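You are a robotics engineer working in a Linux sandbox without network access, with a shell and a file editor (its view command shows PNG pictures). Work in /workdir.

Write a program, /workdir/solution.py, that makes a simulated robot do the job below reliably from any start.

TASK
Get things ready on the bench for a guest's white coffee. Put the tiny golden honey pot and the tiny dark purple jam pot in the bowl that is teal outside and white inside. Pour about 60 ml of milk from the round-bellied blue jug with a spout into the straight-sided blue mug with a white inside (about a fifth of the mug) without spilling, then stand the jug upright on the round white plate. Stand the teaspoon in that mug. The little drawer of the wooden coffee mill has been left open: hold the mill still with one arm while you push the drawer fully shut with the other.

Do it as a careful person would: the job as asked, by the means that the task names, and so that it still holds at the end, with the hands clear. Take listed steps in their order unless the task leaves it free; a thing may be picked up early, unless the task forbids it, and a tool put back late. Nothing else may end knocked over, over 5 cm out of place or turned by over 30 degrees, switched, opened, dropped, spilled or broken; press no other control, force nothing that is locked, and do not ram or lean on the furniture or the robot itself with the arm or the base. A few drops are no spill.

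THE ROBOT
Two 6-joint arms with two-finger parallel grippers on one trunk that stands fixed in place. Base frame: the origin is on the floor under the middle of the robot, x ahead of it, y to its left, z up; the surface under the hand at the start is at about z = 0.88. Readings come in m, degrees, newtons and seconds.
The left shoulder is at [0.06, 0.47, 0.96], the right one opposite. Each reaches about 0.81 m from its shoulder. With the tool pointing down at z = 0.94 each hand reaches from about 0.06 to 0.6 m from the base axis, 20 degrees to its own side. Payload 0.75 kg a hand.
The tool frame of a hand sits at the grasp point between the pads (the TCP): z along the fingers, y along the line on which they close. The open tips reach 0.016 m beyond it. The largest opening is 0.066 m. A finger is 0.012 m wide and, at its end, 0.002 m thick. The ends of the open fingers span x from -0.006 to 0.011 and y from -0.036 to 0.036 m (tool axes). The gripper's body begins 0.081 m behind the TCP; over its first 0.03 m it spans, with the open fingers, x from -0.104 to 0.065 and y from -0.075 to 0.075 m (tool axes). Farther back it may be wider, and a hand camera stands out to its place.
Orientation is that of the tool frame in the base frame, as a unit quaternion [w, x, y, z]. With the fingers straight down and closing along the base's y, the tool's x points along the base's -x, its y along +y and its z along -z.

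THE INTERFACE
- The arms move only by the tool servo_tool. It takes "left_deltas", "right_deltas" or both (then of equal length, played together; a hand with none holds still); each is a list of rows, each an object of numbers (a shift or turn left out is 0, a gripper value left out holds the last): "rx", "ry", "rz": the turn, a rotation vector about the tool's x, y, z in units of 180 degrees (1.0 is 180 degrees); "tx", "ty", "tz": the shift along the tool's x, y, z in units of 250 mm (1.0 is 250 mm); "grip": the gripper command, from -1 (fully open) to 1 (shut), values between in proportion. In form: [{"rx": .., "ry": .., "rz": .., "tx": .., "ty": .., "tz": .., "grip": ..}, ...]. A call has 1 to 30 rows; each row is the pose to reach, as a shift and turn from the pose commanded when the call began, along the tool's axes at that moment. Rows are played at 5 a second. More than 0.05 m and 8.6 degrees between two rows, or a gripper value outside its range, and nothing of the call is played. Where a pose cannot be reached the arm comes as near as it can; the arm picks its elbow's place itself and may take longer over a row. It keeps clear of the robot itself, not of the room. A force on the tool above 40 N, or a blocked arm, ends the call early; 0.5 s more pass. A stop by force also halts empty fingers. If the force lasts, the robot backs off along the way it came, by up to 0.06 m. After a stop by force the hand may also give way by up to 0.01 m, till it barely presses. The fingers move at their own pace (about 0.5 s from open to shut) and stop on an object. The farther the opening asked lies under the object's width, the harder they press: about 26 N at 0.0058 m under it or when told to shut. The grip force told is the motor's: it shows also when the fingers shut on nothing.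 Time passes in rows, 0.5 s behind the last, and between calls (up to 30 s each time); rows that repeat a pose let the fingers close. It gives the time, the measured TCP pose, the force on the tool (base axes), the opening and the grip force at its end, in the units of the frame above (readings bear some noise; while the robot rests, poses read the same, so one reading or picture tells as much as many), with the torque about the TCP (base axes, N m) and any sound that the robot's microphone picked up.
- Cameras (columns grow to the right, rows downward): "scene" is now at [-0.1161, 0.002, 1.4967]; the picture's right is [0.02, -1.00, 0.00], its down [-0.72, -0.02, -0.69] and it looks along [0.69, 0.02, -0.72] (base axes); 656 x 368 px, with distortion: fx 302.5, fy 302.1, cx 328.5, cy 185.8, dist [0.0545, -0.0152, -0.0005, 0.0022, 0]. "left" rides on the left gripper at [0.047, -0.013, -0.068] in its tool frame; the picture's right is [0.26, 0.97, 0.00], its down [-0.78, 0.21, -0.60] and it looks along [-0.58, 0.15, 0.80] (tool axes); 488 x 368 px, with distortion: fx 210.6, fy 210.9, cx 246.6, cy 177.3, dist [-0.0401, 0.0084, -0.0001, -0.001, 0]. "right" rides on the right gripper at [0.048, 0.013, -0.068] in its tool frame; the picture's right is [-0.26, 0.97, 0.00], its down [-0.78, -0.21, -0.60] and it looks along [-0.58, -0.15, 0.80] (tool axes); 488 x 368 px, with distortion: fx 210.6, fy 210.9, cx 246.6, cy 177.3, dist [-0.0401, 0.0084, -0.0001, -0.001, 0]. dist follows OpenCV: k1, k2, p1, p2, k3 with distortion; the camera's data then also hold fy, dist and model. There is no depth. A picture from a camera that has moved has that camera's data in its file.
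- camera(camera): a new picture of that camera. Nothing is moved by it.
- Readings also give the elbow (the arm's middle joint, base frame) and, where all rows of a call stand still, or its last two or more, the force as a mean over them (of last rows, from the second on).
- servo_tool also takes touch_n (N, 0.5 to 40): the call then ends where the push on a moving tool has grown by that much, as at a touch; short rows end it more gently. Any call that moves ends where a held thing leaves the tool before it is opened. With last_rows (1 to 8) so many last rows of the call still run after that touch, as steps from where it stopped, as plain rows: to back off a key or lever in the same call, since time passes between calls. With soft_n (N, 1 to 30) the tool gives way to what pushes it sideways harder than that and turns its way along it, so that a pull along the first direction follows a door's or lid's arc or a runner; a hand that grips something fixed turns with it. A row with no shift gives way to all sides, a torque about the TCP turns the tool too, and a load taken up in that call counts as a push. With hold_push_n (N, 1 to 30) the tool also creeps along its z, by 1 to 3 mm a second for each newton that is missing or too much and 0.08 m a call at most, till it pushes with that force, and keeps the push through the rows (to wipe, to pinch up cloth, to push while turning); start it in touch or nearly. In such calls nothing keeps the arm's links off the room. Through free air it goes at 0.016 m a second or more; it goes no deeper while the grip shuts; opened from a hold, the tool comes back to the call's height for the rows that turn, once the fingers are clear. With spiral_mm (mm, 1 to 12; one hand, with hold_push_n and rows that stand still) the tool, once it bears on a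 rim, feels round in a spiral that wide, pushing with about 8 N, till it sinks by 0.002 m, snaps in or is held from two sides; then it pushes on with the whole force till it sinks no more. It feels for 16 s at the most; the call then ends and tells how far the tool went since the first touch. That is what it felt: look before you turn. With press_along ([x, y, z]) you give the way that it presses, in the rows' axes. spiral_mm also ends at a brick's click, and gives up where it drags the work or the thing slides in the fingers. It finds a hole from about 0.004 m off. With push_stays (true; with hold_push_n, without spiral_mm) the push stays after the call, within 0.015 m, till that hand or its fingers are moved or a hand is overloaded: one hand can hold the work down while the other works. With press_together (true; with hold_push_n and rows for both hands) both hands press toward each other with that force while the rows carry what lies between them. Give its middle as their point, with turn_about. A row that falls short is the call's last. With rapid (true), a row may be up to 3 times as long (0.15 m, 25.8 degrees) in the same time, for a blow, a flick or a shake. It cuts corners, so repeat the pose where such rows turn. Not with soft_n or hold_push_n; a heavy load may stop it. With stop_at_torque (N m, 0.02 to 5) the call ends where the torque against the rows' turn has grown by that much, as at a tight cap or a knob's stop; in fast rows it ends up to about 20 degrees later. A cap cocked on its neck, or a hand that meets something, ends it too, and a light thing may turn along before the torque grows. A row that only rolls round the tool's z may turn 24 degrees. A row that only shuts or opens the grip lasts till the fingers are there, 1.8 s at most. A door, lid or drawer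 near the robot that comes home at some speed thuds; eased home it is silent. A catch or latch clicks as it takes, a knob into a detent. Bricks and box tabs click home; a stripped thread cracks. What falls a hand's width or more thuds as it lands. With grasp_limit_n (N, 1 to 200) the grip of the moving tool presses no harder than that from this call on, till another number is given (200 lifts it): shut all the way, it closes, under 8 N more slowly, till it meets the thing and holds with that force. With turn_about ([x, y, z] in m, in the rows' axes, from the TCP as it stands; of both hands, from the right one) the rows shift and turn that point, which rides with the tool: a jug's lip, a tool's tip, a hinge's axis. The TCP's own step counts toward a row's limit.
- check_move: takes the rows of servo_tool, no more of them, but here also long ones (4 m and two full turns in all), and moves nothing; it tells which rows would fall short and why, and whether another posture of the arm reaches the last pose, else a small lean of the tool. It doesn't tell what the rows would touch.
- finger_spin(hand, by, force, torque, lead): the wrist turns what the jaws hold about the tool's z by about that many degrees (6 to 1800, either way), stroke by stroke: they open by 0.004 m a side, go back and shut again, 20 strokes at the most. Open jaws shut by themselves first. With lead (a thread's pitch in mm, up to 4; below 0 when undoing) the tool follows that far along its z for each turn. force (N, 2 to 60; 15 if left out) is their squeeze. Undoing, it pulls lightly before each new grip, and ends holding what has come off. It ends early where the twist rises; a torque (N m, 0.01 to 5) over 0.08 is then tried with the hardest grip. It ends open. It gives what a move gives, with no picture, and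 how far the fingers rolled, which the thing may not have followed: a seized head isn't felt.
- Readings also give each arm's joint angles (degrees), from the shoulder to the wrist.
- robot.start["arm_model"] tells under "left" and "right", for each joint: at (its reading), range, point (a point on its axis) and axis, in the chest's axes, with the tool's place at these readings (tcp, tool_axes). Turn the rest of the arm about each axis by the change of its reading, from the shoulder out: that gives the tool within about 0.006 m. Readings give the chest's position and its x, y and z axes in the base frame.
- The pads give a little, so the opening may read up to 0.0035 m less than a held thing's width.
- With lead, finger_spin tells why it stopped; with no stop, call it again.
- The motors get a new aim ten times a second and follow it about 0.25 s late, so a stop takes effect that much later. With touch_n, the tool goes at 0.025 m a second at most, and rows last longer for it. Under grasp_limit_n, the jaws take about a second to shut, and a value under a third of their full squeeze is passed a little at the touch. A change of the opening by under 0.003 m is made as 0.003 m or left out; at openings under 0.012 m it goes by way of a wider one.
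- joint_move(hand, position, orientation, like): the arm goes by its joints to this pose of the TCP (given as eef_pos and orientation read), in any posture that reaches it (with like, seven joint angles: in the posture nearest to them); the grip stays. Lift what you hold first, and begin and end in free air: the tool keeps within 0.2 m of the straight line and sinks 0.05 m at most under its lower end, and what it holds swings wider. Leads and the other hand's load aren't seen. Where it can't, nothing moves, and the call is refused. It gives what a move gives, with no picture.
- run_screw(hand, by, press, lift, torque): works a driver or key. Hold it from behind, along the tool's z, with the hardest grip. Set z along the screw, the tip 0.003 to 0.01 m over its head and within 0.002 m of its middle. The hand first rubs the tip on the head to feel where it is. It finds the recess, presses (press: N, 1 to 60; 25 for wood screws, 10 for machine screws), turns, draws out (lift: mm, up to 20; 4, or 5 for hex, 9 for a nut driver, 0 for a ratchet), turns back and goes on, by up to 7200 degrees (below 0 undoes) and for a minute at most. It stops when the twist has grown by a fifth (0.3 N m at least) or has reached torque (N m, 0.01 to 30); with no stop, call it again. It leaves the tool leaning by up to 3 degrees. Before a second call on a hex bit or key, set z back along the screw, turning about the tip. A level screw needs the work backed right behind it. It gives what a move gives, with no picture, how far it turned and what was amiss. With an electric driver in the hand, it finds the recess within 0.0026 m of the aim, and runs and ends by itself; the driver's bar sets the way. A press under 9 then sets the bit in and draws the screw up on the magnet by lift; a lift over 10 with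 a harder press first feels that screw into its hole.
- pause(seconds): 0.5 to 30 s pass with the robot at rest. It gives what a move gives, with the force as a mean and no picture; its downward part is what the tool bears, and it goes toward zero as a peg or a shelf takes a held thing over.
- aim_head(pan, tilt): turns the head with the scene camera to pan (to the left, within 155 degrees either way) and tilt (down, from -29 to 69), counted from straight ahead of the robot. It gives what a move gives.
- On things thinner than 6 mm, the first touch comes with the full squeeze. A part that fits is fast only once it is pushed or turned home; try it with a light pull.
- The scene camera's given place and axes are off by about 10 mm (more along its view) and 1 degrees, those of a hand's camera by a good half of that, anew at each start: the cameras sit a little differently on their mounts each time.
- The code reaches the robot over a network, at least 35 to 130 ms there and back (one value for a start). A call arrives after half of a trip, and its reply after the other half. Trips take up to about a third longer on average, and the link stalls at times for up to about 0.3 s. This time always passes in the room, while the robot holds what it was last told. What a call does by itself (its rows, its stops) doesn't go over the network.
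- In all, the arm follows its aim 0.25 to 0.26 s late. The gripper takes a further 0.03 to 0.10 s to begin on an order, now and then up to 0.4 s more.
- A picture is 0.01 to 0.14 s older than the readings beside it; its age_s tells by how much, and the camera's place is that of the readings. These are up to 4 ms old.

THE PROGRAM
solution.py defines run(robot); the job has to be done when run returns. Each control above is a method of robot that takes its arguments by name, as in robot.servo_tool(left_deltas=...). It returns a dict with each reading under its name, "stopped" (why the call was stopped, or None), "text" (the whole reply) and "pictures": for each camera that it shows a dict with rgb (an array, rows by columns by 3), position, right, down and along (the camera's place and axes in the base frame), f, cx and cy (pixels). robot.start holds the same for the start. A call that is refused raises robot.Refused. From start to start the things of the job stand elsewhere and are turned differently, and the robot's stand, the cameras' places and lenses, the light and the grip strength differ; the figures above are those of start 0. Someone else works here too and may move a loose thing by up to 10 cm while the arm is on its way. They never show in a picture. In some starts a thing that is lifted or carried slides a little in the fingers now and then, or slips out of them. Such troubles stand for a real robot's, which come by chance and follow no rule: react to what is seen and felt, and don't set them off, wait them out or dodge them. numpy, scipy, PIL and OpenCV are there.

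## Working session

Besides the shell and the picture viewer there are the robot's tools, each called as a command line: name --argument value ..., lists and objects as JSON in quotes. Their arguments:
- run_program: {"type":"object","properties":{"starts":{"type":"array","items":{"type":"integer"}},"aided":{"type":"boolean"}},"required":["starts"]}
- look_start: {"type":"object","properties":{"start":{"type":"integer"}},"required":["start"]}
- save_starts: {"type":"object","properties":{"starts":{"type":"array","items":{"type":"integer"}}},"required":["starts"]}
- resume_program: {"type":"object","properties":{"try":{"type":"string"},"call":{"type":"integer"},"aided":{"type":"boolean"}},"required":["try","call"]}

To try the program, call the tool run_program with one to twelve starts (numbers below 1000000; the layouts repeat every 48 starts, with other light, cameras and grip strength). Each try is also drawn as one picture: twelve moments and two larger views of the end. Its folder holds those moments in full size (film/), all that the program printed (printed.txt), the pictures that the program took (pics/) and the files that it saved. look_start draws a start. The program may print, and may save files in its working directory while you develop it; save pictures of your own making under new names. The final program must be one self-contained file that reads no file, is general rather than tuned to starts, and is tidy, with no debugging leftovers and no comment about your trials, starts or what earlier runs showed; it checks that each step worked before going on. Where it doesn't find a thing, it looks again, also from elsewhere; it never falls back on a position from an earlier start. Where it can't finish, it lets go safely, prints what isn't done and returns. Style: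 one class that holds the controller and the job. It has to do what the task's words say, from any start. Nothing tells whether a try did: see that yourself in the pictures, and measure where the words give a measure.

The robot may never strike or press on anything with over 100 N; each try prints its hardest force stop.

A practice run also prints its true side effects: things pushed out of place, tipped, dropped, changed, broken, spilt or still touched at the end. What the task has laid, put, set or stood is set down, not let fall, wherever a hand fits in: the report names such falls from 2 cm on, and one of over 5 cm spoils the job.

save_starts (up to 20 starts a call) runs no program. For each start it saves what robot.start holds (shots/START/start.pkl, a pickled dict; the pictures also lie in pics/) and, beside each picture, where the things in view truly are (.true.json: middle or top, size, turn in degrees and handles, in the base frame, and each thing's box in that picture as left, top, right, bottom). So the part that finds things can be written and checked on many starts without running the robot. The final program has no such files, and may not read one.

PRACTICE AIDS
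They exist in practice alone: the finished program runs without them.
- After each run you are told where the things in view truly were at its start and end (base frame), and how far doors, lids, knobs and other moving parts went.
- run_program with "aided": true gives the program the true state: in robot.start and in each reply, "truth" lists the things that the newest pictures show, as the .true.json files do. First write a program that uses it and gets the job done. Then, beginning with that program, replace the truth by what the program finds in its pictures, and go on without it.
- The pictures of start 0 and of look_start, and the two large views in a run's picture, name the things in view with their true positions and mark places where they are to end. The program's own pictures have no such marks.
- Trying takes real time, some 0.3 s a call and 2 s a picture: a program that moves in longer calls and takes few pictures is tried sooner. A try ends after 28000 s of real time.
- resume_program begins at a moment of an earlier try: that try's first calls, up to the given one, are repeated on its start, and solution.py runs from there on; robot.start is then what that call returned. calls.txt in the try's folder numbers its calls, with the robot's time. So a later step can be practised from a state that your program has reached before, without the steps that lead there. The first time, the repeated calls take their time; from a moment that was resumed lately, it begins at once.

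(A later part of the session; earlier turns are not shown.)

```bash
cd /workdir/dev; sed -n 118,132p src/b_state.py; sed -n 1,235p src/c_vision.py
```

```text
        result = np.zeros((6, len(self.state)))
        for i in np.concatenate([self.slot[name] for name in names]):
            self.state[i] += 1e-6
            step = pose_of() @ back
            self.state[i] -= 1e-6
            result[:, i] = np.r_[step[:3, 3], step[2, 1], step[0, 2], step[1, 0]] / 1e-6
        return result

    def blocks_of(self, name):
        """The blocks of the state on which the pose of a camera or a thing depends."""
        holder = name if name in HANDS else self.things[name].holder if name in self.things else None
        if holder in HANDS:
            return [name, holder + " base", holder + " joints"]
        return [name] if holder is None else [name, holder]

    # ------------------------------------------------------------------ pictures

    def colour_maps(self, camera, rgb):
        """How much each pixel is of each colour, judged against the colour of the bench."""
        logs = np.log(cv2.GaussianBlur(rgb.astype(np.float32), (0, 0), 0.7) + 4)
        tone = np.dstack([logs[..., 0] - logs[..., 1], logs[..., 2] - logs[..., 1], logs[..., 1]])
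        bench = self.bench_colour.get(camera, np.array([0.33, -0.54, 4.7]))
        some = tone[::4, ::4].reshape(-1, 3)
        for window in (1,) if camera in self.bench_colour else (2, 1.5, 1):
            alike = (np.abs(some - bench) < (0.07 * window, 0.13 * window, 0.7)).all(1)
            if alike.mean() > 0.05:
                bench = np.median(some[alike], 0)
        self.bench_colour.setdefault(camera, bench)
        red, blue, light = cv2.split(tone - bench.astype(np.float32))
        maps = {"blue": ramp(blue - np.clip(-1.6 * red, 0, 0.55), 0.08, 0.22) * ramp(red, 0.2, 0.08),
                "teal": ramp(red, -0.33, -0.45) * ramp(blue, 0.75, 0.6) * ramp(blue, 0, 0.15),
                "gold": ramp(blue + 0.7 * np.maximum(red, 0), -0.12, -0.32) * ramp(red, -0.3, -0.15)}
        maps["white"] = (ramp(blue, 0.16, 0.3) * ramp(red, -0.05, -0.15) * ramp(light, -1.0, -0.6)
                         * (1 - maps["blue"]) * (1 - maps["teal"]))
        maps["wood"] = ramp(red, 0.1, 0.2) * (1 - maps["gold"])
        maps["purple"] = maps["wood"] * ramp(blue, -0.25, 0) * ramp(light, -0.6, -0.9)
        maps["dark"] = ramp(light, -0.6, -1.1) * ramp(red, 0.3, 0.15) * ramp(blue, 0.85, 0.7)
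        maps["bench"] = ramp(np.abs(red + 0.5 * blue), 0.14, 0.07) * ramp(np.abs(blue - 0.05), 0.33, 0.2)
        small = cv2.medianBlur(np.ascontiguousarray(rgb[::2, ::2]), 11 if camera == "scene" else 41)
        odd = logs - np.log(cv2.resize(small, rgb.shape[1::-1]).astype(np.float32) + 4)
        odd = np.hypot(2.5 * np.maximum(odd[..., 2] - odd[..., 0], 0), np.maximum(np.abs(odd[..., 1]) - 0.2, 0))
        sharp = np.hypot(*np.gradient(cv2.GaussianBlur(logs, (0, 0), 0.8), axis=(0, 1))).max(2)
        sharp = cv2.morphologyEx(ramp(sharp, 0.03, 0.07), cv2.MORPH_CLOSE, cv2.getStructuringElement(cv2.MORPH_ELLIPSE, (13, 13)))
        maps["steel"] = np.maximum(ramp(odd, 0.2, 0.55), 1 - maps["bench"]) * cv2.erode(sharp, None)
        return maps

    def view(self, camera, picture=None):
        """Take a picture and prepare it for fitting."""
        if picture is None:
            picture = self.robot.camera(camera=camera)["pictures"][camera]
        given = np.eye(4)
        given[:3] = np.array([picture[key] for key in ("right", "down", "along", "position")]).T
        given[:3, :3] = Rotation.from_matrix(given[:3, :3]).as_matrix()
        if camera in HANDS:
            q = self.joints(camera)
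            given = self.mount[camera] = np.linalg.inv(self.read_tool(camera, q)) @ given
            travel = min(1.0, np.abs(q - self.last_view.get(camera, q)).max() / (20 * DEG) + 0.2)
            self.loosen(camera + " base", 0.7 * travel, 0.1 * travel)
            self.last_view[camera] = q
        rgb = picture["rgb"]
        view = Record(camera=camera, given=given, lens=picture, size=rgb.shape[:2],
                      maps=self.colour_maps(camera, rgb),
                      shade=np.sqrt(cv2.GaussianBlur(rgb.astype(np.float32), (0, 0), 0.6) + 2) / 4)
        self.aim(view)
        self.calibrate(view)
        return view

    def camera_pose(self, view):
        pose = view.given @ nudge(self.state[self.slot[view.camera]])
        return self.tool(view.camera) @ pose if view.camera in HANDS else pose

    def aim(self, view):
        """Bring a view's camera pose up to date with the calibration."""
        view.pose = self.camera_pose(view)
        view.back = np.linalg.inv(view.pose)

    @staticmethod
    def project(view, points):
        x, y, z = moved(view.back, points).T
        x, y = x / np.maximum(z, 0.01), y / np.maximum(z, 0.01)
        lens = view.lens
        k1, k2, p1, p2 = lens.get("dist", np.zeros(4))[:4]
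        square = np.minimum(x * x + y * y, 3)
        gain = 1 + k1 * square + k2 * square ** 2 + 2 * (p1 * y + p2 * x)
        return np.c_[lens["cx"] + lens["f"] * (x * gain + p2 * square),
                     lens["cy"] + lens.get("fy", lens["f"]) * (y * gain + p1 * square)]

    @staticmethod
    def sample(image, pixels):
        pixels = pixels.astype(np.float32)
        return cv2.remap(image, pixels[..., 0], pixels[..., 1], cv2.INTER_LINEAR)

    def hulls(self, view, name, pose, pieces=None):
        """The picture outlines of a thing's convex pieces."""
        result, eye = [], (view.pose - pose)[:3, 3] @ pose[:3, :3]
        for colour, points in self.things[name].pieces if pieces is None else pieces:
            edge_on = np.ptp(points[:, 2]) == 0 and eye[2] - points[0, 2] < 0.2 * np.hypot(*eye[:2])
            points = moved(pose, points)
            if edge_on or moved(view.back, points)[:, 2].min() < 0.012:
                colour = "any"
            pixels = self.project(view, points)
            corners = cv2.convexHull(pixels.astype(np.float32), returnPoints=False)[:, 0]
            pixels = pixels[corners]
            if (pixels.max(0) > 0).all() and (pixels.min(0) < view.size[::-1]).all():
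                if moved(view.back, points)[:, 2].max() > 0.02:
                    result.append(Record(name=name, colour=colour, points=points[corners], pixels=pixels))
        return result

    def finger_hulls(self, view, side):
        """The outlines of a finger in its own hand's camera: the tip, and the rest as a screen."""
        tip = [[-2.3, 0, 16], [7.5, 0, 16], [7.5, 1, 16], [-2.3, 1, 16]]
        middle = [[-8.3, 0, -15], [10, 0, -15], [14.4, 12.7, -15], [-8, 12.7, -15]]
        root = [[-18, -1, -55], [16, -1, -55], [27, 32, -55], [-18, 32, -55]]
        pieces = [(colour, (np.array(points) * MM + (0, self.width(view.camera) / 2, 0)) * (1, side, 1))
                  for colour, points in (("dark", tip + middle), ("any", middle + root))]
        return self.hulls(view, "fingers", self.tool(view.camera), pieces)

    @staticmethod
    def paint(hulls, size, origin=0.0, scale=1.0):
        labels = np.full(size, -1, np.int16)
        for i, hull in enumerate(hulls):
            cv2.fillConvexPoly(labels, np.int32((hull.pixels - origin) * scale * 8), i, shift=3)
        return labels

    def screen(self, view, fingers=True):
        """The pixels that the robot's own parts may hide."""
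        hidden = np.zeros(view.size, np.uint8)
        for hand in HANDS:
            if hand != view.camera:
                centres, radii = self.arm_balls(hand, self.joints(hand), self.width(hand))
                depths = moved(view.back, centres)[:, 2]
                for pixel, depth, radius in zip(self.project(view, centres), depths, radii):
                    if depth > 0.04:
                        cv2.circle(hidden, tuple(map(int, pixel)), int(view.lens["f"] * (1.15 * radius + 0.003) / depth), 1, -1)
            elif fingers:
                own = self.paint(self.finger_hulls(view, 1) + self.finger_hulls(view, -1), view.size)
                hidden |= cv2.dilate(np.uint8(own >= 0), np.ones((9, 9)))
        return hidden > 0

    def range_to(self, view, name, pose):
        """A thing's distance from the camera, for the order of drawing; flat things go first."""
        if name == "drawer":
            pose = pose @ shift(y=-0.05)
        far = np.linalg.norm(pose[:2, 3] - view.pose[:2, 3])
        under = {"plate": 1.0, "bowl": 0.06, "spoon": 0.05}.get(name, 0.0)
        return -1.0 if self.things[name].holder in HANDS else far + under

    def scenery(self, view, names):
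        """The outlines of these things from far to near, each with its range."""
        hulls = []
        for name in names:
            pose = self.pose(name)
            for hull in self.hulls(view, name, pose):
                hull.range = self.range_to(view, name, pose)
                hulls.append(hull)
        return sorted(hulls, key=lambda hull: -hull.range)

    def ranges(self, view, names):
        """For each pixel, the range of the nearest of these things."""
        hulls = self.scenery(view, names)
        return np.array([hull.range for hull in hulls] + [9.0], np.float32)[self.paint(hulls, view.size)]

    def match(self, view, hulls, reach, hidden):
        """Slide outlines over the picture to where they fit best.

        Gives the step in pixels, a score up to 1, the share and the pixels in sight, and the pixels explained.
        """
        coloured = [hull for hull in hulls if hull.colour != "any"]
        nothing = Record(step=np.zeros(2), score=0.0, share=0.0, area=0.0, explained=0.0)
        if not coloured:
            return nothing
        pixels = np.concatenate([hull.pixels for hull in coloured])
        low, high = np.maximum(pixels.min(0), -150), np.minimum(pixels.max(0), np.add(view.size[::-1], 150))
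        area = min(np.prod(high - low), 2 * sum(cv2.contourArea(np.float32(hull.pixels)) for hull in coloured))
        scale = min(1.0, 36 / np.sqrt(area + 1))
        origin, size, pad = low - 5 / scale, np.int32((high - low) * scale + 11), int(np.ceil(reach * scale))
        colours = np.array([hull.colour for hull in hulls] + ["none"])[self.paint(hulls, size[::-1], origin, scale)]
        body = (colours != "none") & (colours != "any")
        if not body.any():
            return nothing
        window = np.c_[np.eye(2) * scale, pad - origin * scale]

        def cut(image):
            return cv2.warpAffine(image, window, tuple(size + 2 * pad))

        def total(image, mask):
            return cv2.matchTemplate(image, np.float32(mask), cv2.TM_CCORR)

        clear = cut(np.uint8(~hidden)).astype(np.float32)
        score, weights, explained = 0.0, 0.0, 0.0
        for colour in np.unique(colours[body]):
            inside = colours == colour
            around = (cv2.dilate(np.uint8(inside), np.ones((7, 7))) > 0) & ~inside & (colours != "any")
            amount = cut(view.maps[colour]) * clear
            found, visible = total(amount, inside), total(clear, inside)
            stray = (total(amount, around) + 0.03 * around.sum()) / (total(clear, around) + 0.06 * around.sum() + 1e-3)
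            weight = inside.sum() ** 0.25
            score += weight * (found / (visible + 0.05 * inside.sum()) - stray)
            weights += weight
            explained += 2.5 * found - visible
        best = np.unravel_index(np.argmax(score), score.shape)
        in_sight = total(clear, body)[best]
        return Record(step=(np.array(best[::-1]) - pad) / scale, score=1.1 * score[best] / weights,
                      share=in_sight / body.sum(), area=in_sight / scale ** 2, explained=explained[best] / scale ** 2)

    def outline(self, view, hulls, hidden):
        """Points along the visible colour borders: hull, place in the room, pixel and normal."""
        labels = self.paint(hulls, view.size)
        colours = np.unique([hull.colour for hull in hulls] + ["none"], return_inverse=True)[1]
        rows = [np.zeros((0, 8))]
        for i, hull in enumerate(hulls):
            if hull.colour == "any":
                continue
            sides = np.roll(hull.pixels, -1, 0) - hull.pixels
            lengths = np.hypot(*sides.T) + 1e-9
            marks = np.r_[0, np.cumsum(lengths)]
            along = np.arange(1.5, marks[-1], 3.0)
            side = np.searchsorted(marks, along) - 1
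            share = ((along - marks[side]) / lengths[side])[:, None]
            pixels = hull.pixels[side] + sides[side] * share
            normals = sides[side][:, ::-1] * (1, -1) / lengths[side, None]
            points = hull.points[side] * (1 - share) + np.roll(hull.points, -1, 0)[side] * share
            found = np.c_[np.full(len(side), i), points, pixels, normals]
            found = found[((pixels > 4) & (pixels < np.add(view.size[::-1], -5))).all(1)]
            inner, outer = (tuple(np.int32(found[:, 4:6] + found[:, 6:] * step + 0.5).T[::-1]) for step in (-1, 1.6))
            rows.append(found[(colours[labels[inner]] == colours[i]) & (colours[labels[outer]] != colours[i])
                              & (labels[outer] < i) & ~hidden[outer]])
        rows = np.concatenate(rows)
        return rows[:, 0].astype(int), rows[:, 1:4], rows[:, 4:6], rows[:, 6:]

    def edges(self, view, colours, pixels, normals, reach):
        """Along each normal, the nearby edge where the colour ends, and the trust in it."""
        steps = np.arange(-reach - 3, reach + 3.1, 0.5)
        lines = pixels[:, None] + normals[:, None] * steps[:, None]
        shade = sum(self.sample(view.shade, lines + side * normals[:, None, ::-1] * (1, -1)) for side in (-1, 0, 1)) / 3
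        slope = np.linalg.norm(shade[:, 8:-4] - shade[:, 4:-8], axis=2)
        amount = np.zeros(lines.shape[:2])
        for colour in np.unique(colours):
            amount[colours == colour] = self.sample(view.maps[colour], lines[colours == colour])
        sums = np.cumsum(amount, 1)
        drop = (sums[:, 5:-7] - sums[:, :-12] - sums[:, 12:] + sums[:, 7:-5]) / 5
        steps, rows = steps[6:-6], np.arange(len(pixels))
        merit = np.minimum(slope, 1.5) * np.clip(drop + 0.15, 0, 0.7) * np.exp(-0.8 * (steps / reach) ** 2)
        best = np.clip(merit.argmax(1), 1, len(steps) - 2)
        for _ in range(2):
            best = np.clip(best + np.argmax([slope[rows, best + k] for k in (-1, 0, 1)], 0) - 1, 1, len(steps) - 2)
        before, peak, after = (slope[rows, best + k] for k in (-1, 0, 1))
        offset = steps[best] + 0.25 * np.clip((before - after) / np.minimum(before - 2 * peak + after, -1e-6), -1, 1)
        return pixels + normals * offset[:, None], ramp(peak, 0.15, 0.5) * ramp(drop[rows, best], 0.02, 0.35)
```

```bash
cd /workdir/dev; cat src/d_motion.py
```

```text
    # ------------------------------------------------------------------ clearance

    def arm_balls(self, hand, q, width, load=None):
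        """Centres and radii of balls that cover an arm; those of its load and its fingers come first."""
        base = self.base(hand)
        elbow, tool = self.links(base, q + self.state[self.slot[hand + " joints"]])
        carried, own = (self.things[load[0]].balls, load[1]) if load else (np.zeros((0, 4)), np.eye(4))
        finger = FINGER_BALLS + (0, width / 2, 0, 0)
        balls = np.r_[finger, finger * (1, -1, 1, 1), HAND_BALLS]
        along = np.arange(6)[:, None] / 6
        upper = base[:3, 3] + (elbow[..., None, :3, 3] - base[:3, 3]) * along[2:]
        centres = [moved(tool @ own, carried[:, :3]), moved(tool, balls[:, :3]), moved(elbow, along * (0, 0, FOREARM)), upper]
        return np.concatenate(centres, -2), np.r_[carried[:, 3], balls[:, 3], LINK_RADII]

    def distance(self, points, names, clutter=True):
        """Distance from points to the named things and to the clutter on the bench."""
        result = np.full(points.shape[:-1], 1.0, np.float32)
        points = points.astype(np.float32)
        if clutter and self.clutter is not None:
            cells = np.clip(np.int32((points[..., :2] - self.clutter.origin) / self.clutter.cell + 0.5),
                            0, np.array(self.clutter.gap.shape) - 1)
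            gap = self.clutter.gap[cells[..., 0], cells[..., 1]]
            result = np.hypot(gap, np.maximum(points[..., 2] - BENCH - self.clutter.height, 0))
        for name in names:
            pose = self.pose(name).astype(np.float32)
            local = (points - pose[:3, 3]) @ pose[:3, :3]
            close = np.abs(local).max(-1) < (0.32 if name == "mill" else 0.19)
            x, y, z = local[close].T
            for cx, cy, hx, hy, rounding, low, high, wall in self.things[name].solids.astype(np.float32):
                side = np.hypot(np.maximum(np.abs(x - cx) - hx, 0), np.maximum(np.abs(y - cy) - hy, 0)) - rounding
                side = np.maximum(side, -side - wall) if wall else side
                rise = np.maximum(low - z, z - high)
                gap = np.hypot(np.maximum(side, 0), np.maximum(rise, 0)) + np.minimum(np.maximum(side, rise), 0)
                result[close] = np.minimum(result[close], gap)
        return result

    def map_clutter(self, view):
        """Mark the parts of the bench on which something other than the things of the job lies."""
        cell, origin = 0.005, np.array([0.1, -0.8])
        xs, ys = origin[0] + cell * np.arange(150), origin[1] + cell * np.arange(320)
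        places = np.c_[grid(xs, ys).T, np.full(len(xs) * len(ys), BENCH + 0.02)]
        pixels = self.project(view, places).reshape(len(xs), len(ys), 2)
        explained = cv2.dilate(np.uint8(self.ranges(view, self.known()) < 9), np.ones((9, 9))) > 0
        odd = self.sample(np.float32((view.maps["bench"] < 0.3) & ~explained & ~self.screen(view)), pixels) > 0.5
        self.bench_front = min([self.bench_front] + [self.pose(name)[0, 3] for name in self.known()
                                                     if self.things[name].holder is None])
        odd[xs < self.bench_front] = False
        odd = cv2.morphologyEx(np.uint8(odd), cv2.MORPH_OPEN, np.ones((4, 4)))
        self.clutter = Record(origin=origin, cell=cell, height=0.055,
                              gap=cv2.distanceTransform(1 - odd, cv2.DIST_L2, 5) * cell - 0.002)
        self.debug("clutter")

    def clearance(self, hand, poses, opening, load=None, near=(), later=()):
        """The smallest gap round an arm at each tool pose; a joint near its stop counts as a small gap.

        load is a held thing's name with its pose in the tool frame. The fingers and the load may
        touch what is named in near, which may include "bench". later holds tool poses at
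        which the other arm is going to be, if not where it is.
        """
        q = self.solve(hand, poses)
        reached = ~np.isnan(q[..., 0])
        result, q = np.full(reached.shape, -1.0), q[reached]
        if not len(q):
            return result
        load = load and (load[0], np.broadcast_to(load[1], poses.shape)[reached])
        centres, radii = self.arm_balls(hand, q, opening, load)
        count = len(radii) - len(HAND_BALLS) - len(LINK_RADII)
        names = [name for name in self.known()
                 if self.things[name].holder not in HANDS and (load is None or name != load[0])]
        gaps = np.c_[self.distance(centres[:, :count], [name for name in names if name not in near]),
                     self.distance(centres[:, count:], names)]
        above = centres[..., 2] - BENCH
        above[:, :count] += "bench" in near
        gaps = np.minimum(gaps, above) - radii
        other = HANDS[hand == "left"]
        for posture in self.solve(other, later) if len(later) else [self.joints(other)]:
            for centre, radius in zip(*self.arm_balls(other, posture, self.width(other), self.load(other))):
                if np.linalg.norm(centres[:, -12] - centre, axis=-1).min() < 0.45:
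                    gaps = np.minimum(gaps, np.linalg.norm(centres - centre, axis=-1) - radii - radius - 0.015)
        stops = np.minimum(q - JOINT_LOW, JOINT_HIGH - q) * (0.1, 0.1, 0.06, 0.1, 0.14, 0.1)
        result[reached] = np.minimum(gaps.min(-1), stops.min(-1))
        return result

    def load(self, hand):
        name = self.held(hand)
        return name and (name, self.own_pose(name))

    # ------------------------------------------------------------------ moving

    @staticmethod
    def line(start, goal, step=0.01):
        """Tool poses along the straight way, without its start."""
        length, angle = apart(start, goal)
        count = int(max(length, 0.16 * angle) / step) + 1
        shares = np.arange(1, count + 1)[:, None] / count
        poses = shift(*(start[:3, 3] + shares * (goal - start)[:3, 3]).T)
        swing = Rotation.from_matrix(goal[:3, :3] @ start[:3, :3].T).as_rotvec()
        poses[:, :3, :3] = Rotation.from_rotvec(shares * swing).as_matrix() @ start[:3, :3]
        return poses

    def route(self, hand, goal, upright=False):
        """A free way of the tool to a pose; with upright the tool turns about the vertical only."""
        start, load = self.tool(hand, np.clip(self.joints(hand), JOINT_LOW + DEG, JOINT_HIGH - DEG)), self.load(hand)
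        opening = max(self.width(hand), self.opening[hand])
        ends = np.array([start, goal])
        end_gaps = self.clearance(hand, ends, opening, load)

        def passable(poses, margin):
            away = np.linalg.norm(poses[:, None, :3, 3] - ends[:, :3, 3], axis=-1)
            needed = np.minimum((end_gaps - 0.003 + 0.2 * away).min(1), margin)
            return self.clearance(hand, poses, opening, load) > np.maximum(needed, -0.03)

        def leg(first, last):
            """The straight way, or where the joints can't follow that, the way on which they turn evenly."""
            poses = self.line(first, last)
            q = self.solve(hand, np.r_[first[None], poses])
            if np.abs(np.diff(q, axis=0)).max() < 25 * DEG:
                return poses
            if not upright and not np.isnan(q[[0, -1]]).any():
                return self.tool(hand, np.linspace(q[0], q[-1], int(np.abs(q[-1] - q[0]).max() / (2 * DEG)) + 2)[1:])

        nodes = np.array([start, goal, shift(z=0.06) @ start, shift(z=0.06) @ goal])
        for margin, count, scatter in ((0.025, 60, 1.0), (0.022, 300, 1.4), (0.018, 600, 1.8), (0.013, 800, 2.0),
                                       (0.008, 800, 2.5)):
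            straight = self.line(start, goal, 0.003)
            picks = self.random.integers(len(straight), size=count)
            extra = straight[picks]
            swings = self.random.normal(size=(count, 3)) * scatter * ((0, 0, 0.5) if upright else (0.25, 0.25, 0.5))
            swings[:, 2] += 2 * np.pi * picks / len(straight) * self.random.choice((-1, 0, 0, 1), count) * (scatter > 1)
            extra[:, :3, :3] = Rotation.from_rotvec(swings).as_matrix() @ extra[:, :3, :3]
            extra[:, :3, 3] += self.random.normal(size=(count, 3)) * scatter * 0.05 + (0, 0, 0.04 * scatter)
            extra[:, :2, 3] += (SHOULDER[hand] - extra[:, :3, 3])[:, :2] * self.random.random((count, 1)) * 0.1 * scatter
            nodes = np.concatenate([nodes, extra[passable(extra, margin) & (extra[:, 0, 3] > 0.16)]])
            lengths, angles = apart(nodes[:, None], nodes[None])
            q = self.solve(hand, nodes)
            strokes = np.nan_to_num(np.abs(q[:, None] - q).max(-1), nan=9.0)
            costs = np.maximum(lengths, 0.3 * angles) + 0.05 * strokes + 0.02
            costs[(strokes > 150 * DEG) | (angles > 170 * DEG)] = np.inf if upright else 3.0
            cleared = {}
            for _ in range(200):
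                totals, before = dijkstra(costs, indices=1, return_predecessors=True)
                if np.isinf(totals[0]):
                    break
                path, node = [], 0
                while node != 1:
                    edge = (node, before[node])
                    if edge not in cleared:
                        poses = leg(*nodes[list(edge)])
                        if poses is None or not passable(poses, margin).all():
                            costs[edge] = costs[edge[::-1]] = np.inf
                            break
                        cleared[edge] = poses
                    path.append(cleared[edge])
                    node = edge[1]
                else:
                    return np.concatenate(path)
        raise RuntimeError(f"the {hand} arm has no free way")

    def lag(self, hand, q, rising):
        """How far from their command friction and weight leave the joints, by the way they last turned."""
        elbow, tool = self.links(np.eye(4), q)
        lever = np.hypot(*(tool @ shift(z=-0.12))[:2, 3]) + 0.6 * np.hypot(*elbow[:2, 3])
        usual = np.where(rising, (-0.22, 0.15, 0, -0.22, -0.22, -0.22), (0.22, 0.5 + 3.5 * lever, 0.8, 0.22, 0.22, 0.22))
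        return usual * DEG + np.where(rising, *self.trim[hand])

    def place_joints(self, hand, q):
        """Go to joint angles by the robot's own joint move, which also sets the command anew."""
        pose = self.read_tool(hand, q)
        self.now = self.robot.joint_move(
            hand=hand, position=pose[:3, 3].tolist(),
            orientation=np.roll(Rotation.from_matrix(pose[:3, :3]).as_quat(), 1).tolist(),
            like=np.insert(q * SENSE[hand] / DEG, 2, 0).tolist())
        self.command[hand] = self.joints(hand) if self.now["stopped"] else q

    def play(self, hand, commands):
        """Send joint commands as rows of tool poses; after a stop the arm is left at ease where it is."""
        for part in np.split(commands, range(30, len(commands), 30)):
            steps = np.linalg.inv(self.read_tool(hand, self.command[hand])) @ self.read_tool(hand, part)
            values = np.c_[steps[:, :3, 3] / 0.25, Rotation.from_matrix(steps[:, :3, :3]).as_rotvec() / np.pi,
                           np.full(len(part), 1 - 2 * self.opening[hand] / OPEN)]
            rows = [dict(zip(("tx", "ty", "tz", "rx", "ry", "rz", "grip"), row)) for row in values.tolist()]
            self.now = self.robot.servo_tool(**{hand + "_deltas": rows})
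            self.command[hand], stopped = part[-1], self.now["stopped"]
            if stopped:
                q = self.joints(hand)
                self.place_joints(hand, q - (self.lag(hand, q, True) + self.lag(hand, q, False)) / 2)
                raise RuntimeError(f"the {hand} arm was {stopped.split(';')[0]}")

    def take_turns(self, start, wanted):
        """Joint angles along a way on which a stretched arm never lifts its shoulder while its elbow bends.

        With a heavy load, the friction of that move reads as a force that stops the arm.
        """
        steps, nod = [start], 0.15 * DEG
        for i, q in enumerate(wanted):
            change = q - steps[-1]
            if steps[-1][2] > self.stretched or change[1] > 0 or change[2] < -nod:
                steps.append(q)
            elif np.abs(change).max() > 2 * DEG or i == len(wanted) - 1:
                for goal in np.linspace(steps[-1], q, int(change[2] / (3.5 * DEG)) + 2)[1:]:
                    lifted = goal - nod * np.eye(6)[1]
                    lifted[2] = min(steps[-1][2], goal[2]) - nod
                    steps += [lifted, lifted, goal, goal]
        return np.array(steps[1:])

    def lead(self, hand, wanted, pace):
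        """Move through joint angles, leading each joint by its lag."""
        if self.held(hand) == "jug":
            wanted = self.take_turns(self.joints(hand), wanted)
        commands, rising, anchor = [self.command[hand]], self.rising[hand], self.joints(hand)
        for q in wanted:
            moving = np.abs(q - anchor) > 0.1 * DEG
            rising, anchor = np.where(moving, q > anchor, rising), np.where(moving, q, anchor)
            commands.append(q - self.lag(hand, q, rising))
        commands = np.array(commands)
        given, true = self.read_tool(hand, commands), self.tool(hand, np.r_[self.joints(hand)[None], wanted])
        strokes = np.abs(np.diff(commands, axis=0)).max(1)
        efforts = [strokes / (13 * DEG), 1.5 * (strokes == 0)]
        for poses, share in ((given, 1.0), (true, pace)):
            lengths, angles = apart(poses[1:], poses[:-1])
            efforts += [lengths / (0.045 * share), angles / (7.8 * DEG * share)]
        efforts = np.r_[0, np.cumsum(np.max(efforts, 0) + 1e-6)]
        marks = np.linspace(0, efforts[-1], int(efforts[-1]) + 2)[1:]
        if len(marks) > 3:
            marks = np.r_[0.4 * marks[0], marks[:-1], 0.3 * marks[-2] + 0.7 * marks[-1], marks[-1]]
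        self.rising[hand] = rising
        self.play(hand, np.array([np.interp(marks, efforts, joint) for joint in commands.T]).T)

    def follow(self, hand, path, pace=1.0, free=True):
        """Move along true tool poses. In free air the lag is learned, and a stop by friction is gone through slowly."""
        wanted = self.solve(hand, path)
        if np.isnan(wanted).any():
            raise RuntimeError(f"the {hand} arm does not reach")
        for stops in range(3):
            try:
                self.lead(hand, wanted, pace / (1 + stops))
                break
            except RuntimeError as trouble:
                if stops == 2 or not free or "force" not in str(trouble) or self.joints(hand)[2] > 50 * DEG:
                    raise
                self.stretched = 52 * DEG
                wanted = wanted[np.abs(wanted - self.joints(hand)).max(1).argmin():]
        if free:
            rising, misses = self.rising[hand], np.clip(self.joints(hand) - wanted[-1], -1.5 * DEG, 1.5 * DEG)
            self.trim[hand] = np.clip(self.trim[hand] + [misses * rising, misses * ~rising], -3.5 * DEG, 3.5 * DEG)

    def settle(self, hand, goal, tolerance):
        """Take out what is left between the tool and its goal, unless the bench holds the fingertips up."""
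        tolerance += 0.0015 * ramp(self.joints(hand)[2], 60 * DEG, 35 * DEG)
        for _ in range(3):
            tool = self.tool(hand)
            if self.now[hand + "_ft_force"][2] > 14 and (tool @ shift(*TIP))[2, 3] < BENCH + 0.008:
                goal = shift(z=max(tool[2, 3] - goal[2, 3], 0)) @ goal
            length, angle = apart(tool, goal)
            if max(length, 0.08 * angle) < tolerance:
                break
            self.follow(hand, goal[None])
        self.debug("settle", hand, ((self.tool(hand) - goal)[:3, 3] / MM).round(1), (self.trim[hand] / DEG).round(1).tolist())

    def slide(self, hand, goal, pace, free=True):
        """Move straight toward a tool pose."""
        self.follow(hand, self.line(self.tool(hand), goal, 0.003), pace, free)

    def reach(self, hand, goal, tolerance=0.0015):
        self.slide(hand, goal, 0.4)
        self.settle(hand, goal, tolerance)

    def withdraw(self, hand):
        """Draw the fingers back along themselves, as far as the arm can."""
        path = self.tool(hand) @ shift(z=-np.arange(1, 15) * 0.005)
        path = path[np.cumsum(np.isnan(self.solve(hand, path)[:, 0])) == 0]
        if len(path):
            self.follow(hand, path, 0.4, free=False)

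    def travel(self, hand, goal, tolerance=0.008):
        """Move to a tool pose by a free way; the jug tips no more than it does at the ends, and goes gently."""
        load = self.held(hand)
        self.follow(hand, self.route(hand, goal, upright=load == "jug"), {None: 1.0, "jug": 0.5}.get(load, 0.75))
        self.settle(hand, goal, tolerance)

    def grip(self, hand, opening):
        self.opening[hand] = opening
        self.play(hand, self.command[hand][None])

    @staticmethod
    def lookout(hand, closer=0.0):
        """Where a hand waits: out of the head's sight, with its camera on the middle of the bench."""
        side = 1 if hand == "left" else -1
        return shift(0.27, (0.36 - closer) * side, BENCH + 0.29) @ pointing((150 * closer - 62) * DEG * side, 18 * DEG)

    def park(self, hand, closer=0.0):
        """Go to the lookout; a hand with the jug goes near it and keeps the jug upright."""
        goal, load = self.lookout(hand, closer), self.load(hand)
        if load and load[0] == "jug":
            goals = self.tool_for("jug", shift(0.3, goal[1, 3], BENCH + 0.1) @ turn("z", np.arange(12) * 30 * DEG))
            goal = goals[self.merit(hand, goals, self.clearance(hand, goals, self.width(hand), load)).argmax()]
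        if apart(self.tool(hand), goal)[0] > 0.05:
            self.travel(hand, goal, 0.05)
        if not load and self.opening[hand] < OPEN:
            self.grip(hand, OPEN)
```

```bash
cd /workdir/dev; cat src/e_handling.py
```

```text
    # ------------------------------------------------------------------ finding, picking and placing

    def glance(self, *needed):
        """Check the things' places with the head's camera, and survey the bench if anything is amiss."""
        if not set(needed) <= set(self.known()) or self.troubled or self.register(self.view("scene")).gone:
            self.survey(*needed)

    def survey(self, *needed):
        """Bring the things' places up to date; look again, from elsewhere, for needed ones that are missing."""
        free, self.troubled = [hand for hand in HANDS if self.held(hand) is None], False
        for name in self.doubted:
            self.search([self.view("scene")], name)
        for pan, tilt, closer in ((0, 46, 0.0), (20, 50, 0.12), (-20, 50, 0.2)):
            for hand in HANDS:
                self.park(hand, closer * (hand in free))
            if np.abs(np.subtract(self.now["head pan, tilt"], (pan, tilt))).max() > 1:
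                self.now = self.robot.aim_head(pan=pan, tilt=tilt)
            for name in self.doubted:
                self.things[name].pose = None
            self.doubted.clear()
            views = [self.view(camera) for camera in ["scene"] + free]
            self.locate(views)
            if self.known():
                self.map_clutter(views[0])
            self.debug("places")
            missing = [name for name in needed if name not in self.known()]
            if not missing:
                return
        raise RuntimeError("cannot find the " + " and the ".join(missing))

    def look(self, hand, name=None, doubt_mm=2.0, loads=True):
        """Fit a hand's near view to the thing that it goes for, and with loads anew to what the hands carry."""
        if name is not None:
            self.loosen(name, (doubt_mm, doubt_mm, 0), (0, 0, doubt_mm / 3 * (self.things[name].turns > 1)))
        for load in filter(None, map(self.held, HANDS * loads)):
            self.loosen(load, 2, (1.5, 2.5, 1.5))
        view = self.register(self.view(hand))
        if name in view.gone:
            self.doubted.add(name)
            raise RuntimeError(f"the {name} is not where it was")
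        return view

    def grasp_gaps(self, hand, poses, opening, near):
        """The least clearance at tool poses and on the way in to them."""
        gaps = self.clearance(hand, poses, opening, near=near)
        for back in (0.03, 0.065):
            good = gaps > 0
            gaps[good] = np.minimum(gaps[good], self.clearance(hand, poses[good] @ shift(z=-back), opening, near=near))
        return gaps

    def load_gaps(self, hand, name, grasps, stations, opening):
        """The least clearance of each grasp (rows) for each series (columns) of stations of the held thing."""
        gaps = np.ones((len(grasps), len(stations)))
        owns = np.broadcast_to(np.linalg.inv(grasps)[:, None], gaps.shape + (4, 4))
        for station in np.moveaxis(stations, 1, 0):
            good = gaps > 0
            poses = (station @ grasps[:, None])[good]
            gaps[good] = np.minimum(gaps[good], self.clearance(hand, poses, opening, (name, owns[good])))
        return gaps

    def merit(self, hand, poses, gaps):
        """How good tool poses are: room enough, an elbow that isn't stretched and a short way there."""
        q = np.nan_to_num(self.solve(hand, poses), nan=-9.0)
        strokes = np.abs(q - self.joints(hand)).max(-1)
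        return np.minimum(gaps, ROOM) - 0.001 * strokes - 0.012 * ramp(q[..., 2], 46 * DEG, 22 * DEG)

    def grasp_merits(self, hand, name, stands, grip):
        """The merit of each of a grip's grasps (columns) on a thing at each of some poses (rows)."""
        poses = stands[:, None] @ grip.grasps
        gaps = self.grasp_gaps(hand, poses, grip.opening, (name, "bench"))
        return np.where(gaps > 0, self.merit(hand, poses, gaps) - grip.costs, -1)

    def place_merits(self, hand, name, grasps, place):
        """The merit of each grasp (rows) for each of a place's goals (columns)."""
        goals = self.frame(place.holder) @ place.goals
        poses = goals @ grasps[:, None]
        gaps = self.load_gaps(hand, name, grasps, shift(z=place.above) @ goals[:, None], place.opening)
        free = gaps > 0
        gaps[free] = np.minimum(gaps[free], self.grasp_gaps(hand, poses[free], place.opening, (name, "bench")))
        return np.where(gaps > 0, self.merit(hand, poses, gaps) - place.costs, -1)

    def choose_grasp(self, name, grip, place):
        """The merit, hand and grasp that suit best, both where a thing is and at the place where it is to go."""
        options = []
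        for hand in HANDS:
            merits = self.grasp_merits(hand, name, self.pose(name)[None], grip)[0]
            best = np.argsort(-merits)[:30]
            merits = merits[best] + self.place_merits(hand, name, grip.grasps[best], place).max(1, initial=-1)
            options.append((merits.max(), hand, grip.grasps[best[merits.argmax()]]))
        return max(options, key=lambda option: option[0])

    def clasp(self, hand, name, grasp, grip):
        """Go in to a grasp by sight and close the fingers on the thing."""
        self.opening[hand] = grip.opening
        self.travel(hand, self.pose(name) @ grasp @ shift(z=-0.065))
        for back, doubt in ((0.03, 8.0), (0.0, 1.5)):
            self.look(hand, name, doubt)
            goal = self.pose(name) @ grasp @ shift(z=-back)
            aside = np.linalg.inv(self.tool(hand)) @ goal
            if np.hypot(*aside[:2, 3]) > 0.003:
                self.reach(hand, goal @ shift(z=-aside[2, 3]), tolerance=0.002)
            self.reach(hand, goal)
        self.look(hand, name, 1.5)
        self.settle(hand, self.pose(name) @ grasp, 0.002)
        self.grip(hand, 0.0)
        self.least_width[hand] = grip.widths[0]
        self.debug("note", "gripped", name, self.width(hand), self.now[hand + "_gripper_force"])
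        if not grip.widths[0] < self.width(hand) < grip.widths[1]:
            self.grip(hand, grip.opening)
            self.doubted.add(name)
            raise RuntimeError(f"the {name} is not between the fingers")

    def pick(self, hand, name, grasp, grip):
        """Take a thing, lift it off and see how it sits in the hand."""
        self.clasp(hand, name, grasp, grip)
        self.things[name].taken_from = self.pose(name)[:3, 3]
        self.assume(name, np.linalg.inv(self.tool(hand)) @ self.pose(name), (1, 2, 1), 1.5, holder=hand)
        self.slide(hand, shift(z=0.03) @ self.tool(hand), 0.3)
        self.check_load(hand)
        self.look(hand)

    def check_load(self, hand):
        if self.width(hand) < self.least_width[hand]:
            raise RuntimeError(f"the {self.held(hand)} has slipped out")

    def tool_for(self, name, pose):
        """The tool pose that puts a held thing at a pose."""
        return pose @ np.linalg.inv(self.own_pose(name))

    def set_down(self, name, place):
        """Carry a held thing to the best of a place's goals, lower it by sight and let it go."""
        hand = self.things[name].holder
        merits = self.place_merits(hand, name, np.linalg.inv(self.own_pose(name))[None], place)[0]
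        if merits.max(initial=-1) < -0.5:
            raise RuntimeError(f"there is no room to set the {name} down")

        def over(height):
            return self.tool_for(name, shift(z=height) @ self.frame(place.holder) @ place.goals[merits.argmax()])

        self.travel(hand, over(place.above))
        self.look(hand, place.holder, 8.0)
        self.settle(hand, over(place.above), 0.004)
        self.reach(hand, over(0.012), tolerance=0.003)
        self.look(hand, place.holder)
        self.settle(hand, over(0.012), 0.0015)
        self.check_load(hand)
        self.slide(hand, over(-0.002), 0.12, free=False)
        pose = np.linalg.inv(self.frame(place.holder)) @ self.pose(name)
        self.debug("note", "set down", name, (pose[:3, 3] / MM).round(1), pose[:3, 2].round(2))
        self.grip(hand, place.opening)
        self.assume(name, pose, (3, 3, 1), (1, 1, 3), place.holder)
        self.withdraw(hand)

    def move(self, name, grip, place):
        """Take a thing, unless it is in a hand already, and set it down at a place."""
        if self.things[name].holder not in HANDS:
            merit, hand, grasp = self.choose_grasp(name, grip, place)
            self.debug("note", "choose", name, hand, round(merit, 4), (grasp[:3, 2]).round(2), (grasp[:3, 0]).round(2))
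            if merit < -0.5:
                raise RuntimeError(f"no hand has room to move the {name}")
            self.pick(hand, name, grasp, grip)
        hand = self.things[name].holder
        self.set_down(name, place)
        return hand

    def bench_place(self, name, opening):
        """Free places on the bench round a thing; nearer ones cost less."""
        steps = np.array([-105, -70, -45, -30, -15, 0, 15, 30, 45, 70, 105]) * MM
        x, y, heading = grid(steps, steps, np.arange(18) * 20 * DEG)
        thing = self.things[name]
        here = thing.taken_from if thing.holder in HANDS else self.pose(name)[:3, 3]
        goals = shift(here[0] + x, here[1] + y, BENCH) @ turn("z", heading)
        centres = moved(goals, thing.balls[:, :3])
        gaps = (self.distance(centres, self.others(name)) - thing.balls[:, 3]).min(1)
        inside = np.median(centres[..., 0], 1) - self.bench_front
        free = (gaps > 0.012) & (inside > -0.005)
        costs = 0.04 * np.hypot(x, y) + 0.004 * ramp(gaps, 0.03, 0.012) + 0.004 * ramp(inside, 0.02, -0.005)
        return Record(holder=None, goals=goals[free], costs=costs[free], above=0.04, opening=opening)

    def rearrange(self, name, grip, merits):
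        """Move a thing on the bench to where it has the best merits for what comes next."""
        place = self.bench_place(name, grip.opening)
        place.costs = place.costs - 2 * merits(place.goals)
        best = np.argsort(place.costs)[:80]
        place.goals, place.costs = place.goals[best], place.costs[best]
        self.look(self.move(name, grip, place), name)
```

```bash
cd /workdir/dev; sed -n 1,240p src/f_job.py
```

```text
    # ------------------------------------------------------------------ the pots

    def lettering(self, view, name):
        """The share of dark marks where a pot's lid should be; the bare bowl has none."""
        lid = self.project(view, moved(self.pose(name), ring(0.017, 0.041)))
        inside = (self.paint([Record(pixels=lid)], view.size) >= 0) & ~self.screen(view)
        size = int(0.4 * np.ptp(lid, axis=0).max()) | 1
        marks = cv2.morphologyEx(2 * np.log(view.shade[..., 2]), cv2.MORPH_BLACKHAT, np.ones((size, size))) > 0.25
        self.debug("check", view, name, marks[inside].sum() / (inside.sum() + 1))
        return marks[inside].sum() / (inside.sum() + 1)

    def put_pot(self, name):
        """Stand a pot in the bowl, to one side of the middle and across from a pot that is there."""
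        if self.things[name].holder == "bowl":
            return
        self.glance(name, "bowl")
        heading, lean, roll = grid(np.arange(24) * 15 * DEG, np.array([0, 15, 30]) * DEG, (0, np.pi))
        grip = Record(grasps=fingertips(0, 0.017, heading, lean, roll), costs=0.004 * lean,
                      opening=OPEN, widths=(0.03, 0.047))
        sides, offset = np.arange(8) * 45 * DEG, 0.019
        for other in self.known():
            if self.things[other].holder == "bowl":
                x, y = self.own_pose(other)[:2, 3]
                sides, offset = np.arctan2(-y, -x) + np.zeros(1), np.clip(0.044 - np.hypot(x, y), 0.015, 0.028)
        side, spin = grid(sides, np.arange(12) * 30 * DEG)
        goals = turn("z", side) @ shift(offset, 0, BOWL_FLOOR) @ turn("z", spin)
        hand = self.move(name, grip, Record(holder="bowl", goals=goals, costs=0.0, above=0.08, opening=0.054))
        if self.lettering(self.look(hand), name) < 0.06:
            self.forget(name)
            raise RuntimeError(f"the {name} is not in the bowl")

    # ------------------------------------------------------------------ the milk

    def pouring(self, azimuth, skew, tilt):
        """The jug's pose with its lip over the mug: its foot swung up toward an azimuth, its spout turned by skew."""
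        tilts = np.array([36, 42, 50, 60, 80]) * DEG
        back, above = (np.interp(tilt, tilts, row) * MM for row in ((12, 9, 6, 5, 5), (53, 48, 39, 29, 23)))
        return (shift(*self.pose("mug")[:3, 3]) @ turn("z", azimuth) @ shift(back, 0, MUG_RIM + above)
                @ turn("y", -np.asarray(tilt)) @ turn("z", skew) @ shift(*-JUG_LIP))

    def pour_merits(self, grasps):
        """Ways to pour (azimuth, skew), and the merit of each grasp (rows) for each of them (columns)."""
        ways = grid(np.arange(36) * 10 * DEG, np.arange(-32, 33, 8) * DEG)
        stations = self.pouring(*ways[..., None], np.array([78, 36, 50, 64]) * DEG)
        gaps = self.load_gaps("right", "jug", grasps, stations, 0.006)
        merits = np.min([self.merit("right", stations[:, i] @ grasps[:, None], gaps + 0.003) for i in (0, 1)], 0)
        return ways.T, np.where(gaps > 0, merits - 0.012 * np.abs(ways[1]), -1)

    def check_unhooked(self):
        """Neither the jug nor the drawer can be moved while the drawer's handle runs through the jug's."""
        if {"jug", "mill"} <= set(self.known()) and self.things["jug"].holder is None:
            if self.distance(moved(self.pose("jug"), JUG_LOOP[None]), ["drawer"], clutter=False)[0] < 0.008:
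                raise RuntimeError("the handles of the jug and the drawer are hooked into each other")

    def take_jug(self):
        """Take the jug by its handle in the right hand; if need be, first turn it on the bench by its neck."""
        if self.held("right") == "jug" and self.width("right") < 0.02:
            return
        self.check_unhooked()
        heading, lean, roll = grid(np.r_[-40:41:20, 140:221:20] * DEG, np.array([5, 20, 35, 45]) * DEG, (0, np.pi))
        neck = Record(grasps=fingertips(0, 0.08, heading, lean, roll) @ shift(z=0.004), opening=OPEN,
                      costs=0.002 * np.abs(np.sin(heading)) + 0.002 * lean, widths=(0.05, 0.064))
        lean, roll = grid(np.array([17, 22, 26]) * DEG, (0, np.pi))
        grasps = fingertips(0.0395, 0.0552 - 0.008 * lean, np.pi, lean, roll)
        prospects = self.pour_merits(grasps)[1].max(1) - 0.02 * np.abs(lean - 22 * DEG)
        self.debug("note", "prospects", prospects.round(4))
        if prospects.max() < -0.5:
            raise RuntimeError("the mug is out of reach")
        handle = Record(grasps=grasps, opening=0.03, costs=prospects.max() - prospects, widths=(0.002, 0.016))

        def merits(stands):
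            elbows = np.nan_to_num(self.solve("right", shift(z=0.03) @ stands[:, None] @ grasps)[..., 2])
            return self.grasp_merits("right", "jug", stands, handle) - 0.025 * ramp(elbows, 52 * DEG, 28 * DEG)

        for least in (0.002, -0.008):
            if self.things["jug"].holder not in HANDS and merits(self.pose("jug")[None]).max() > least:
                break
            self.rearrange("jug", neck, lambda stands: merits(stands).max(1))
            self.park("left")
        choices = merits(self.pose("jug")[None])[0]
        self.debug("note", "handle grasps", choices.round(4))
        if choices.max() < -0.5:
            raise RuntimeError("the jug's handle is out of reach")
        self.pick("right", "jug", grasps[choices.argmax()], handle)

    @staticmethod
    def plate_place():
        x, y, heading = grid((-0.015, 0, 0.015), (-0.015, 0, 0.015), np.arange(24) * 15 * DEG)
        return Record(holder="plate", goals=shift(x, y, PLATE_FLOOR) @ turn("z", heading),
                      costs=0.15 * np.hypot(x, y), above=0.05, opening=0.03)

    def check_jug(self):
        """Look at the held jug. If it has slid till it dangles from the fingertips, lay it on the plate."""
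        self.check_load("right")
        if self.look("right").seen.get("jug", 0) < 0.7 and self.width("right") > 0.0105:
            self.assume("jug", self.own_pose("jug") @ shift(*JUG_DANGLE), 0, 0, holder="right")
            self.park("left")
            self.set_down("jug", self.plate_place())
            self.forget("jug")
            raise RuntimeError("the jug has swung down in the fingers")

    def watch_post(self, stations):
        """The merit and pose of the left hand that keeps off the jug's stations and sees past the first into the mug."""
        mug, later = self.pose("mug")[:3, 3], self.tool_for("jug", stations)
        heading, roll, pitch, distance = grid(np.arange(24) * 15 * DEG, np.arange(8) * 45 * DEG,
                                              np.array([-25, -10, 5]) * DEG, (0.16, 0.2, 0.25, 0.3))
        eyes = (shift(*mug) @ shift(z=MUG_RIM) @ pointing(heading, 30 * DEG, roll) @ shift(z=-distance)
                @ turn("x", pitch))
        poses = eyes @ np.linalg.inv(self.mount["left"])
        gaps = self.clearance("left", poses, OPEN, later=later)
        free = gaps > 0.003
        if not free.any():
            return -1.0, None
        around = heading[free, None] + np.linspace(-50, 50, 7) * DEG
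        marks = mug + np.stack(np.broadcast_arrays(np.cos(around), np.sin(around), 0.6), -1) * MUG_RADIUS
        rays = marks[..., None, :] + (eyes[free, None, :3, 3] - marks)[..., None, :] * np.linspace(0.3, 1, 9)[:, None]
        centres, radii = self.arm_balls("right", self.solve("right", later[0]), 0.006, self.load("right"))
        clear = (np.linalg.norm(rays[..., None, :] - centres, axis=-1) - radii).min((-1, -2)) > 0.004
        x, y, z = (np.linalg.inv(eyes[free]) @ stations[0] @ shift(z=0.06))[:, :3, 3].T
        jug_aside = ramp(np.hypot(0.5 * x, y + 0.35 * z) / z, 0.35, 0.7)
        merits = (self.merit("left", poses[free], gaps[free] / 2) - 0.04 * distance[free] - 0.006 * jug_aside
                  - 0.03 * ramp(clear.mean(1), 0.9, 0))
        return merits.max(), poses[free][merits.argmax()]

    def plan_pour(self):
        """The way to pour with the jug as it is held, and the left hand's post for watching."""
        ways, merits = self.pour_merits(np.linalg.inv(self.own_pose("jug"))[None])
        plans = []
        for i in np.argsort(-merits[0])[:16]:
            if merits[0, i] > -0.5:
                merit, post = self.watch_post(self.pouring(*ways[i], np.array([36, 56, 76]) * DEG))
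                plans.append((merits[0, i] + merit, ways[i], post))
        merit, way, post = max(plans, key=lambda plan: plan[0], default=(-1, None, None))
        if merit < -0.5:
            raise RuntimeError("there is no room to pour")
        self.debug("note", "pour plan", round(merit, 4), way / DEG, post[:3, 3].round(3))
        return way, post

    def mug_wall(self, view, heights, span):
        """The log colours of the mug's far inner wall, by height (rows) and way round, and where they are in sight."""
        mug = self.pose("mug")
        eye = moved(np.linalg.inv(mug), view.pose[None, :3, 3])[0]
        around = np.arctan2(-eye[1], -eye[0]) + np.arange(-span, span + DEG, 2.5 * DEG)
        wall = np.stack(np.broadcast_arrays(MUG_RADIUS * np.cos(around), MUG_RADIUS * np.sin(around), heights[:, None]), -1)
        mouth = wall + (eye - wall) * (MUG_RIM - wall[..., 2:]) / (eye[2] - wall[..., 2:])
        pixels = self.project(view, moved(mug, wall.reshape(-1, 3))).reshape(wall.shape[:2] + (2,))
        clear = np.hypot(mouth[..., 0], mouth[..., 1]) < MUG_RADIUS - 0.001
        clear &= self.sample(np.float32(~self.misleading(view, "mug")), pixels) > 0.9
        return 2 * np.log(self.sample(view.shade, pixels) + 1e-3), clear

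    def milk_in_mug(self, view, least, most):
        """Millilitres in the mug, between two bounds, by the line that the milk draws on the wall; None without one."""
        heights = np.arange(5, 45, 0.5) * MM
        colours, clear = self.mug_wall(view, heights, 60 * DEG)
        clear = clear[:-4] & clear[4:]
        steps = np.abs(cv2.blur((colours[:-4] - colours[4:]).mean(-1) * clear, (7, 1)))
        strength = (np.minimum(steps, 0.2) * clear).sum(1) / (clear.sum(1) + 8)
        volumes = (heights[2:-2] - MUG_FLOOR) * np.pi * MUG_RADIUS ** 2 * 1e6
        self.debug("milk", view, heights[strength.argmax() + 2], strength, clear)
        strength[(volumes < least) | (volumes > most)] = 0
        return volumes[strength.argmax()] if strength.max() > 0.05 else None

    def tip_jug(self, way, tilt, pace):
        tilts = np.linspace(tilt_of(self.pose("jug")), tilt, 40)[1:]
        self.follow("right", self.tool_for("jug", self.pouring(*way, tilts)), pace)

    def pour_portion(self, way, tilt):
        """Tip the jug so far, let the milk run, tip it back and measure what the mug holds."""
        try:
            self.tip_jug(way, tilt, 0.4)
            self.now = self.robot.pause(seconds=2.5)
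            self.check_load("right")
            self.look("right")
            reached = tilt_of(self.pose("jug"))
        finally:
            self.tip_jug(way, min(REST_TILT, tilt_of(self.pose("jug"))), 0.6)
        self.now = self.robot.pause(seconds=1)
        before, degrees = self.poured.ml, max(reached - self.poured.tilt, 0) / DEG
        ml = self.milk_in_mug(self.look("left", "mug", 0.5, loads=False), before - 5, before + 7 * degrees + 20)
        if ml is None:
            ml = before + 4.5 * degrees * (before > 5)
        self.poured = Record(ml=max(ml, before), last=max(ml - before, 0), tilt=max(reached, self.poured.tilt))
        self.debug("note", "portion", round(tilt / DEG, 1), round(reached / DEG, 1), round(ml))

    def pour_milk(self):
        """Pour in portions while the left hand's camera sees the milk rise.

        Each portion tips the jug farther by what is missing, less the tail that the last one left to run.
        """
        self.glance("jug", "mug")
        self.park("left")
        self.take_jug()
        way, post = self.plan_pour()
        self.travel("right", self.tool_for("jug", self.pouring(*way, REST_TILT)))
        self.check_jug()
        self.travel("left", post)
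        self.look("left", "mug", 8.0)
        self.settle("right", self.tool_for("jug", self.pouring(*way, REST_TILT)), 0.003)
        tilts = np.arange(50, 92) * DEG
        for _ in range(12):
            gaps = self.clearance("right", self.tool_for("jug", self.pouring(*way, tilts)), 0.006, self.load("right"))
            limit = tilts[np.cumsum(gaps < -0.004) == 0].max(initial=0)
            if self.poured.ml > MILK_ML - 5 or self.poured.tilt > limit - 1.5 * DEG:
                break
            step = np.clip((MILK_ML - self.poured.ml - 0.3 * self.poured.last) / 6.5, 0.3, 7.5) * DEG
            self.pour_portion(way, min(self.poured.tilt + step, limit))
            self.check_jug()
        self.park("left")
        if self.poured.ml < MILK_ML - 10:
            raise RuntimeError(f"the mug holds only {self.poured.ml:.0f} ml")
        print(f"The mug holds about {self.poured.ml:.0f} ml of milk.")

    def put_jug(self):
        """Stand the jug on the plate."""
        if self.things["jug"].holder == "plate":
            return
        self.glance("jug", "plate")
        self.take_jug()
        self.set_down("jug", self.plate_place())
        self.loosen("jug", (4, 4, 0), 3)
        view = self.register(self.view("right"), ["plate", "jug"])
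        self.debug("note", "jug on plate", (self.own_pose("jug")[:3, 3] / MM).round(), round(tilt_of(self.pose("jug")) / DEG))
        if "jug" in view.gone or tilt_of(self.pose("jug")) > 15 * DEG:
            self.forget("jug")
            raise RuntimeError("the jug does not stand on the plate")

    # ------------------------------------------------------------------ the spoon

    def streak_in_mug(self, view):
        """How much darker than the white wall beside it something narrow in the mug is."""
        colours, clear = self.mug_wall(view, np.arange(30, 84) * MM, 90 * DEG)
        marks = cv2.morphologyEx(np.where(clear, colours[..., 2], np.float32(-9)), cv2.MORPH_BLACKHAT, np.ones((1, 19)))
        self.debug("check", view, "spoon", np.sort((marks * clear).max(1))[-4])
        return np.sort((marks * clear).max(1))[-4]

    @staticmethod
    def spoon_grip(alongs, leans, opening):
        """Pinches of the lying spoon's handle, at places along it (mm) and with leans toward its bowl (degrees)."""
        along, lean, roll = grid(np.array(alongs) * MM, np.array(leans) * DEG, (0, np.pi))
```

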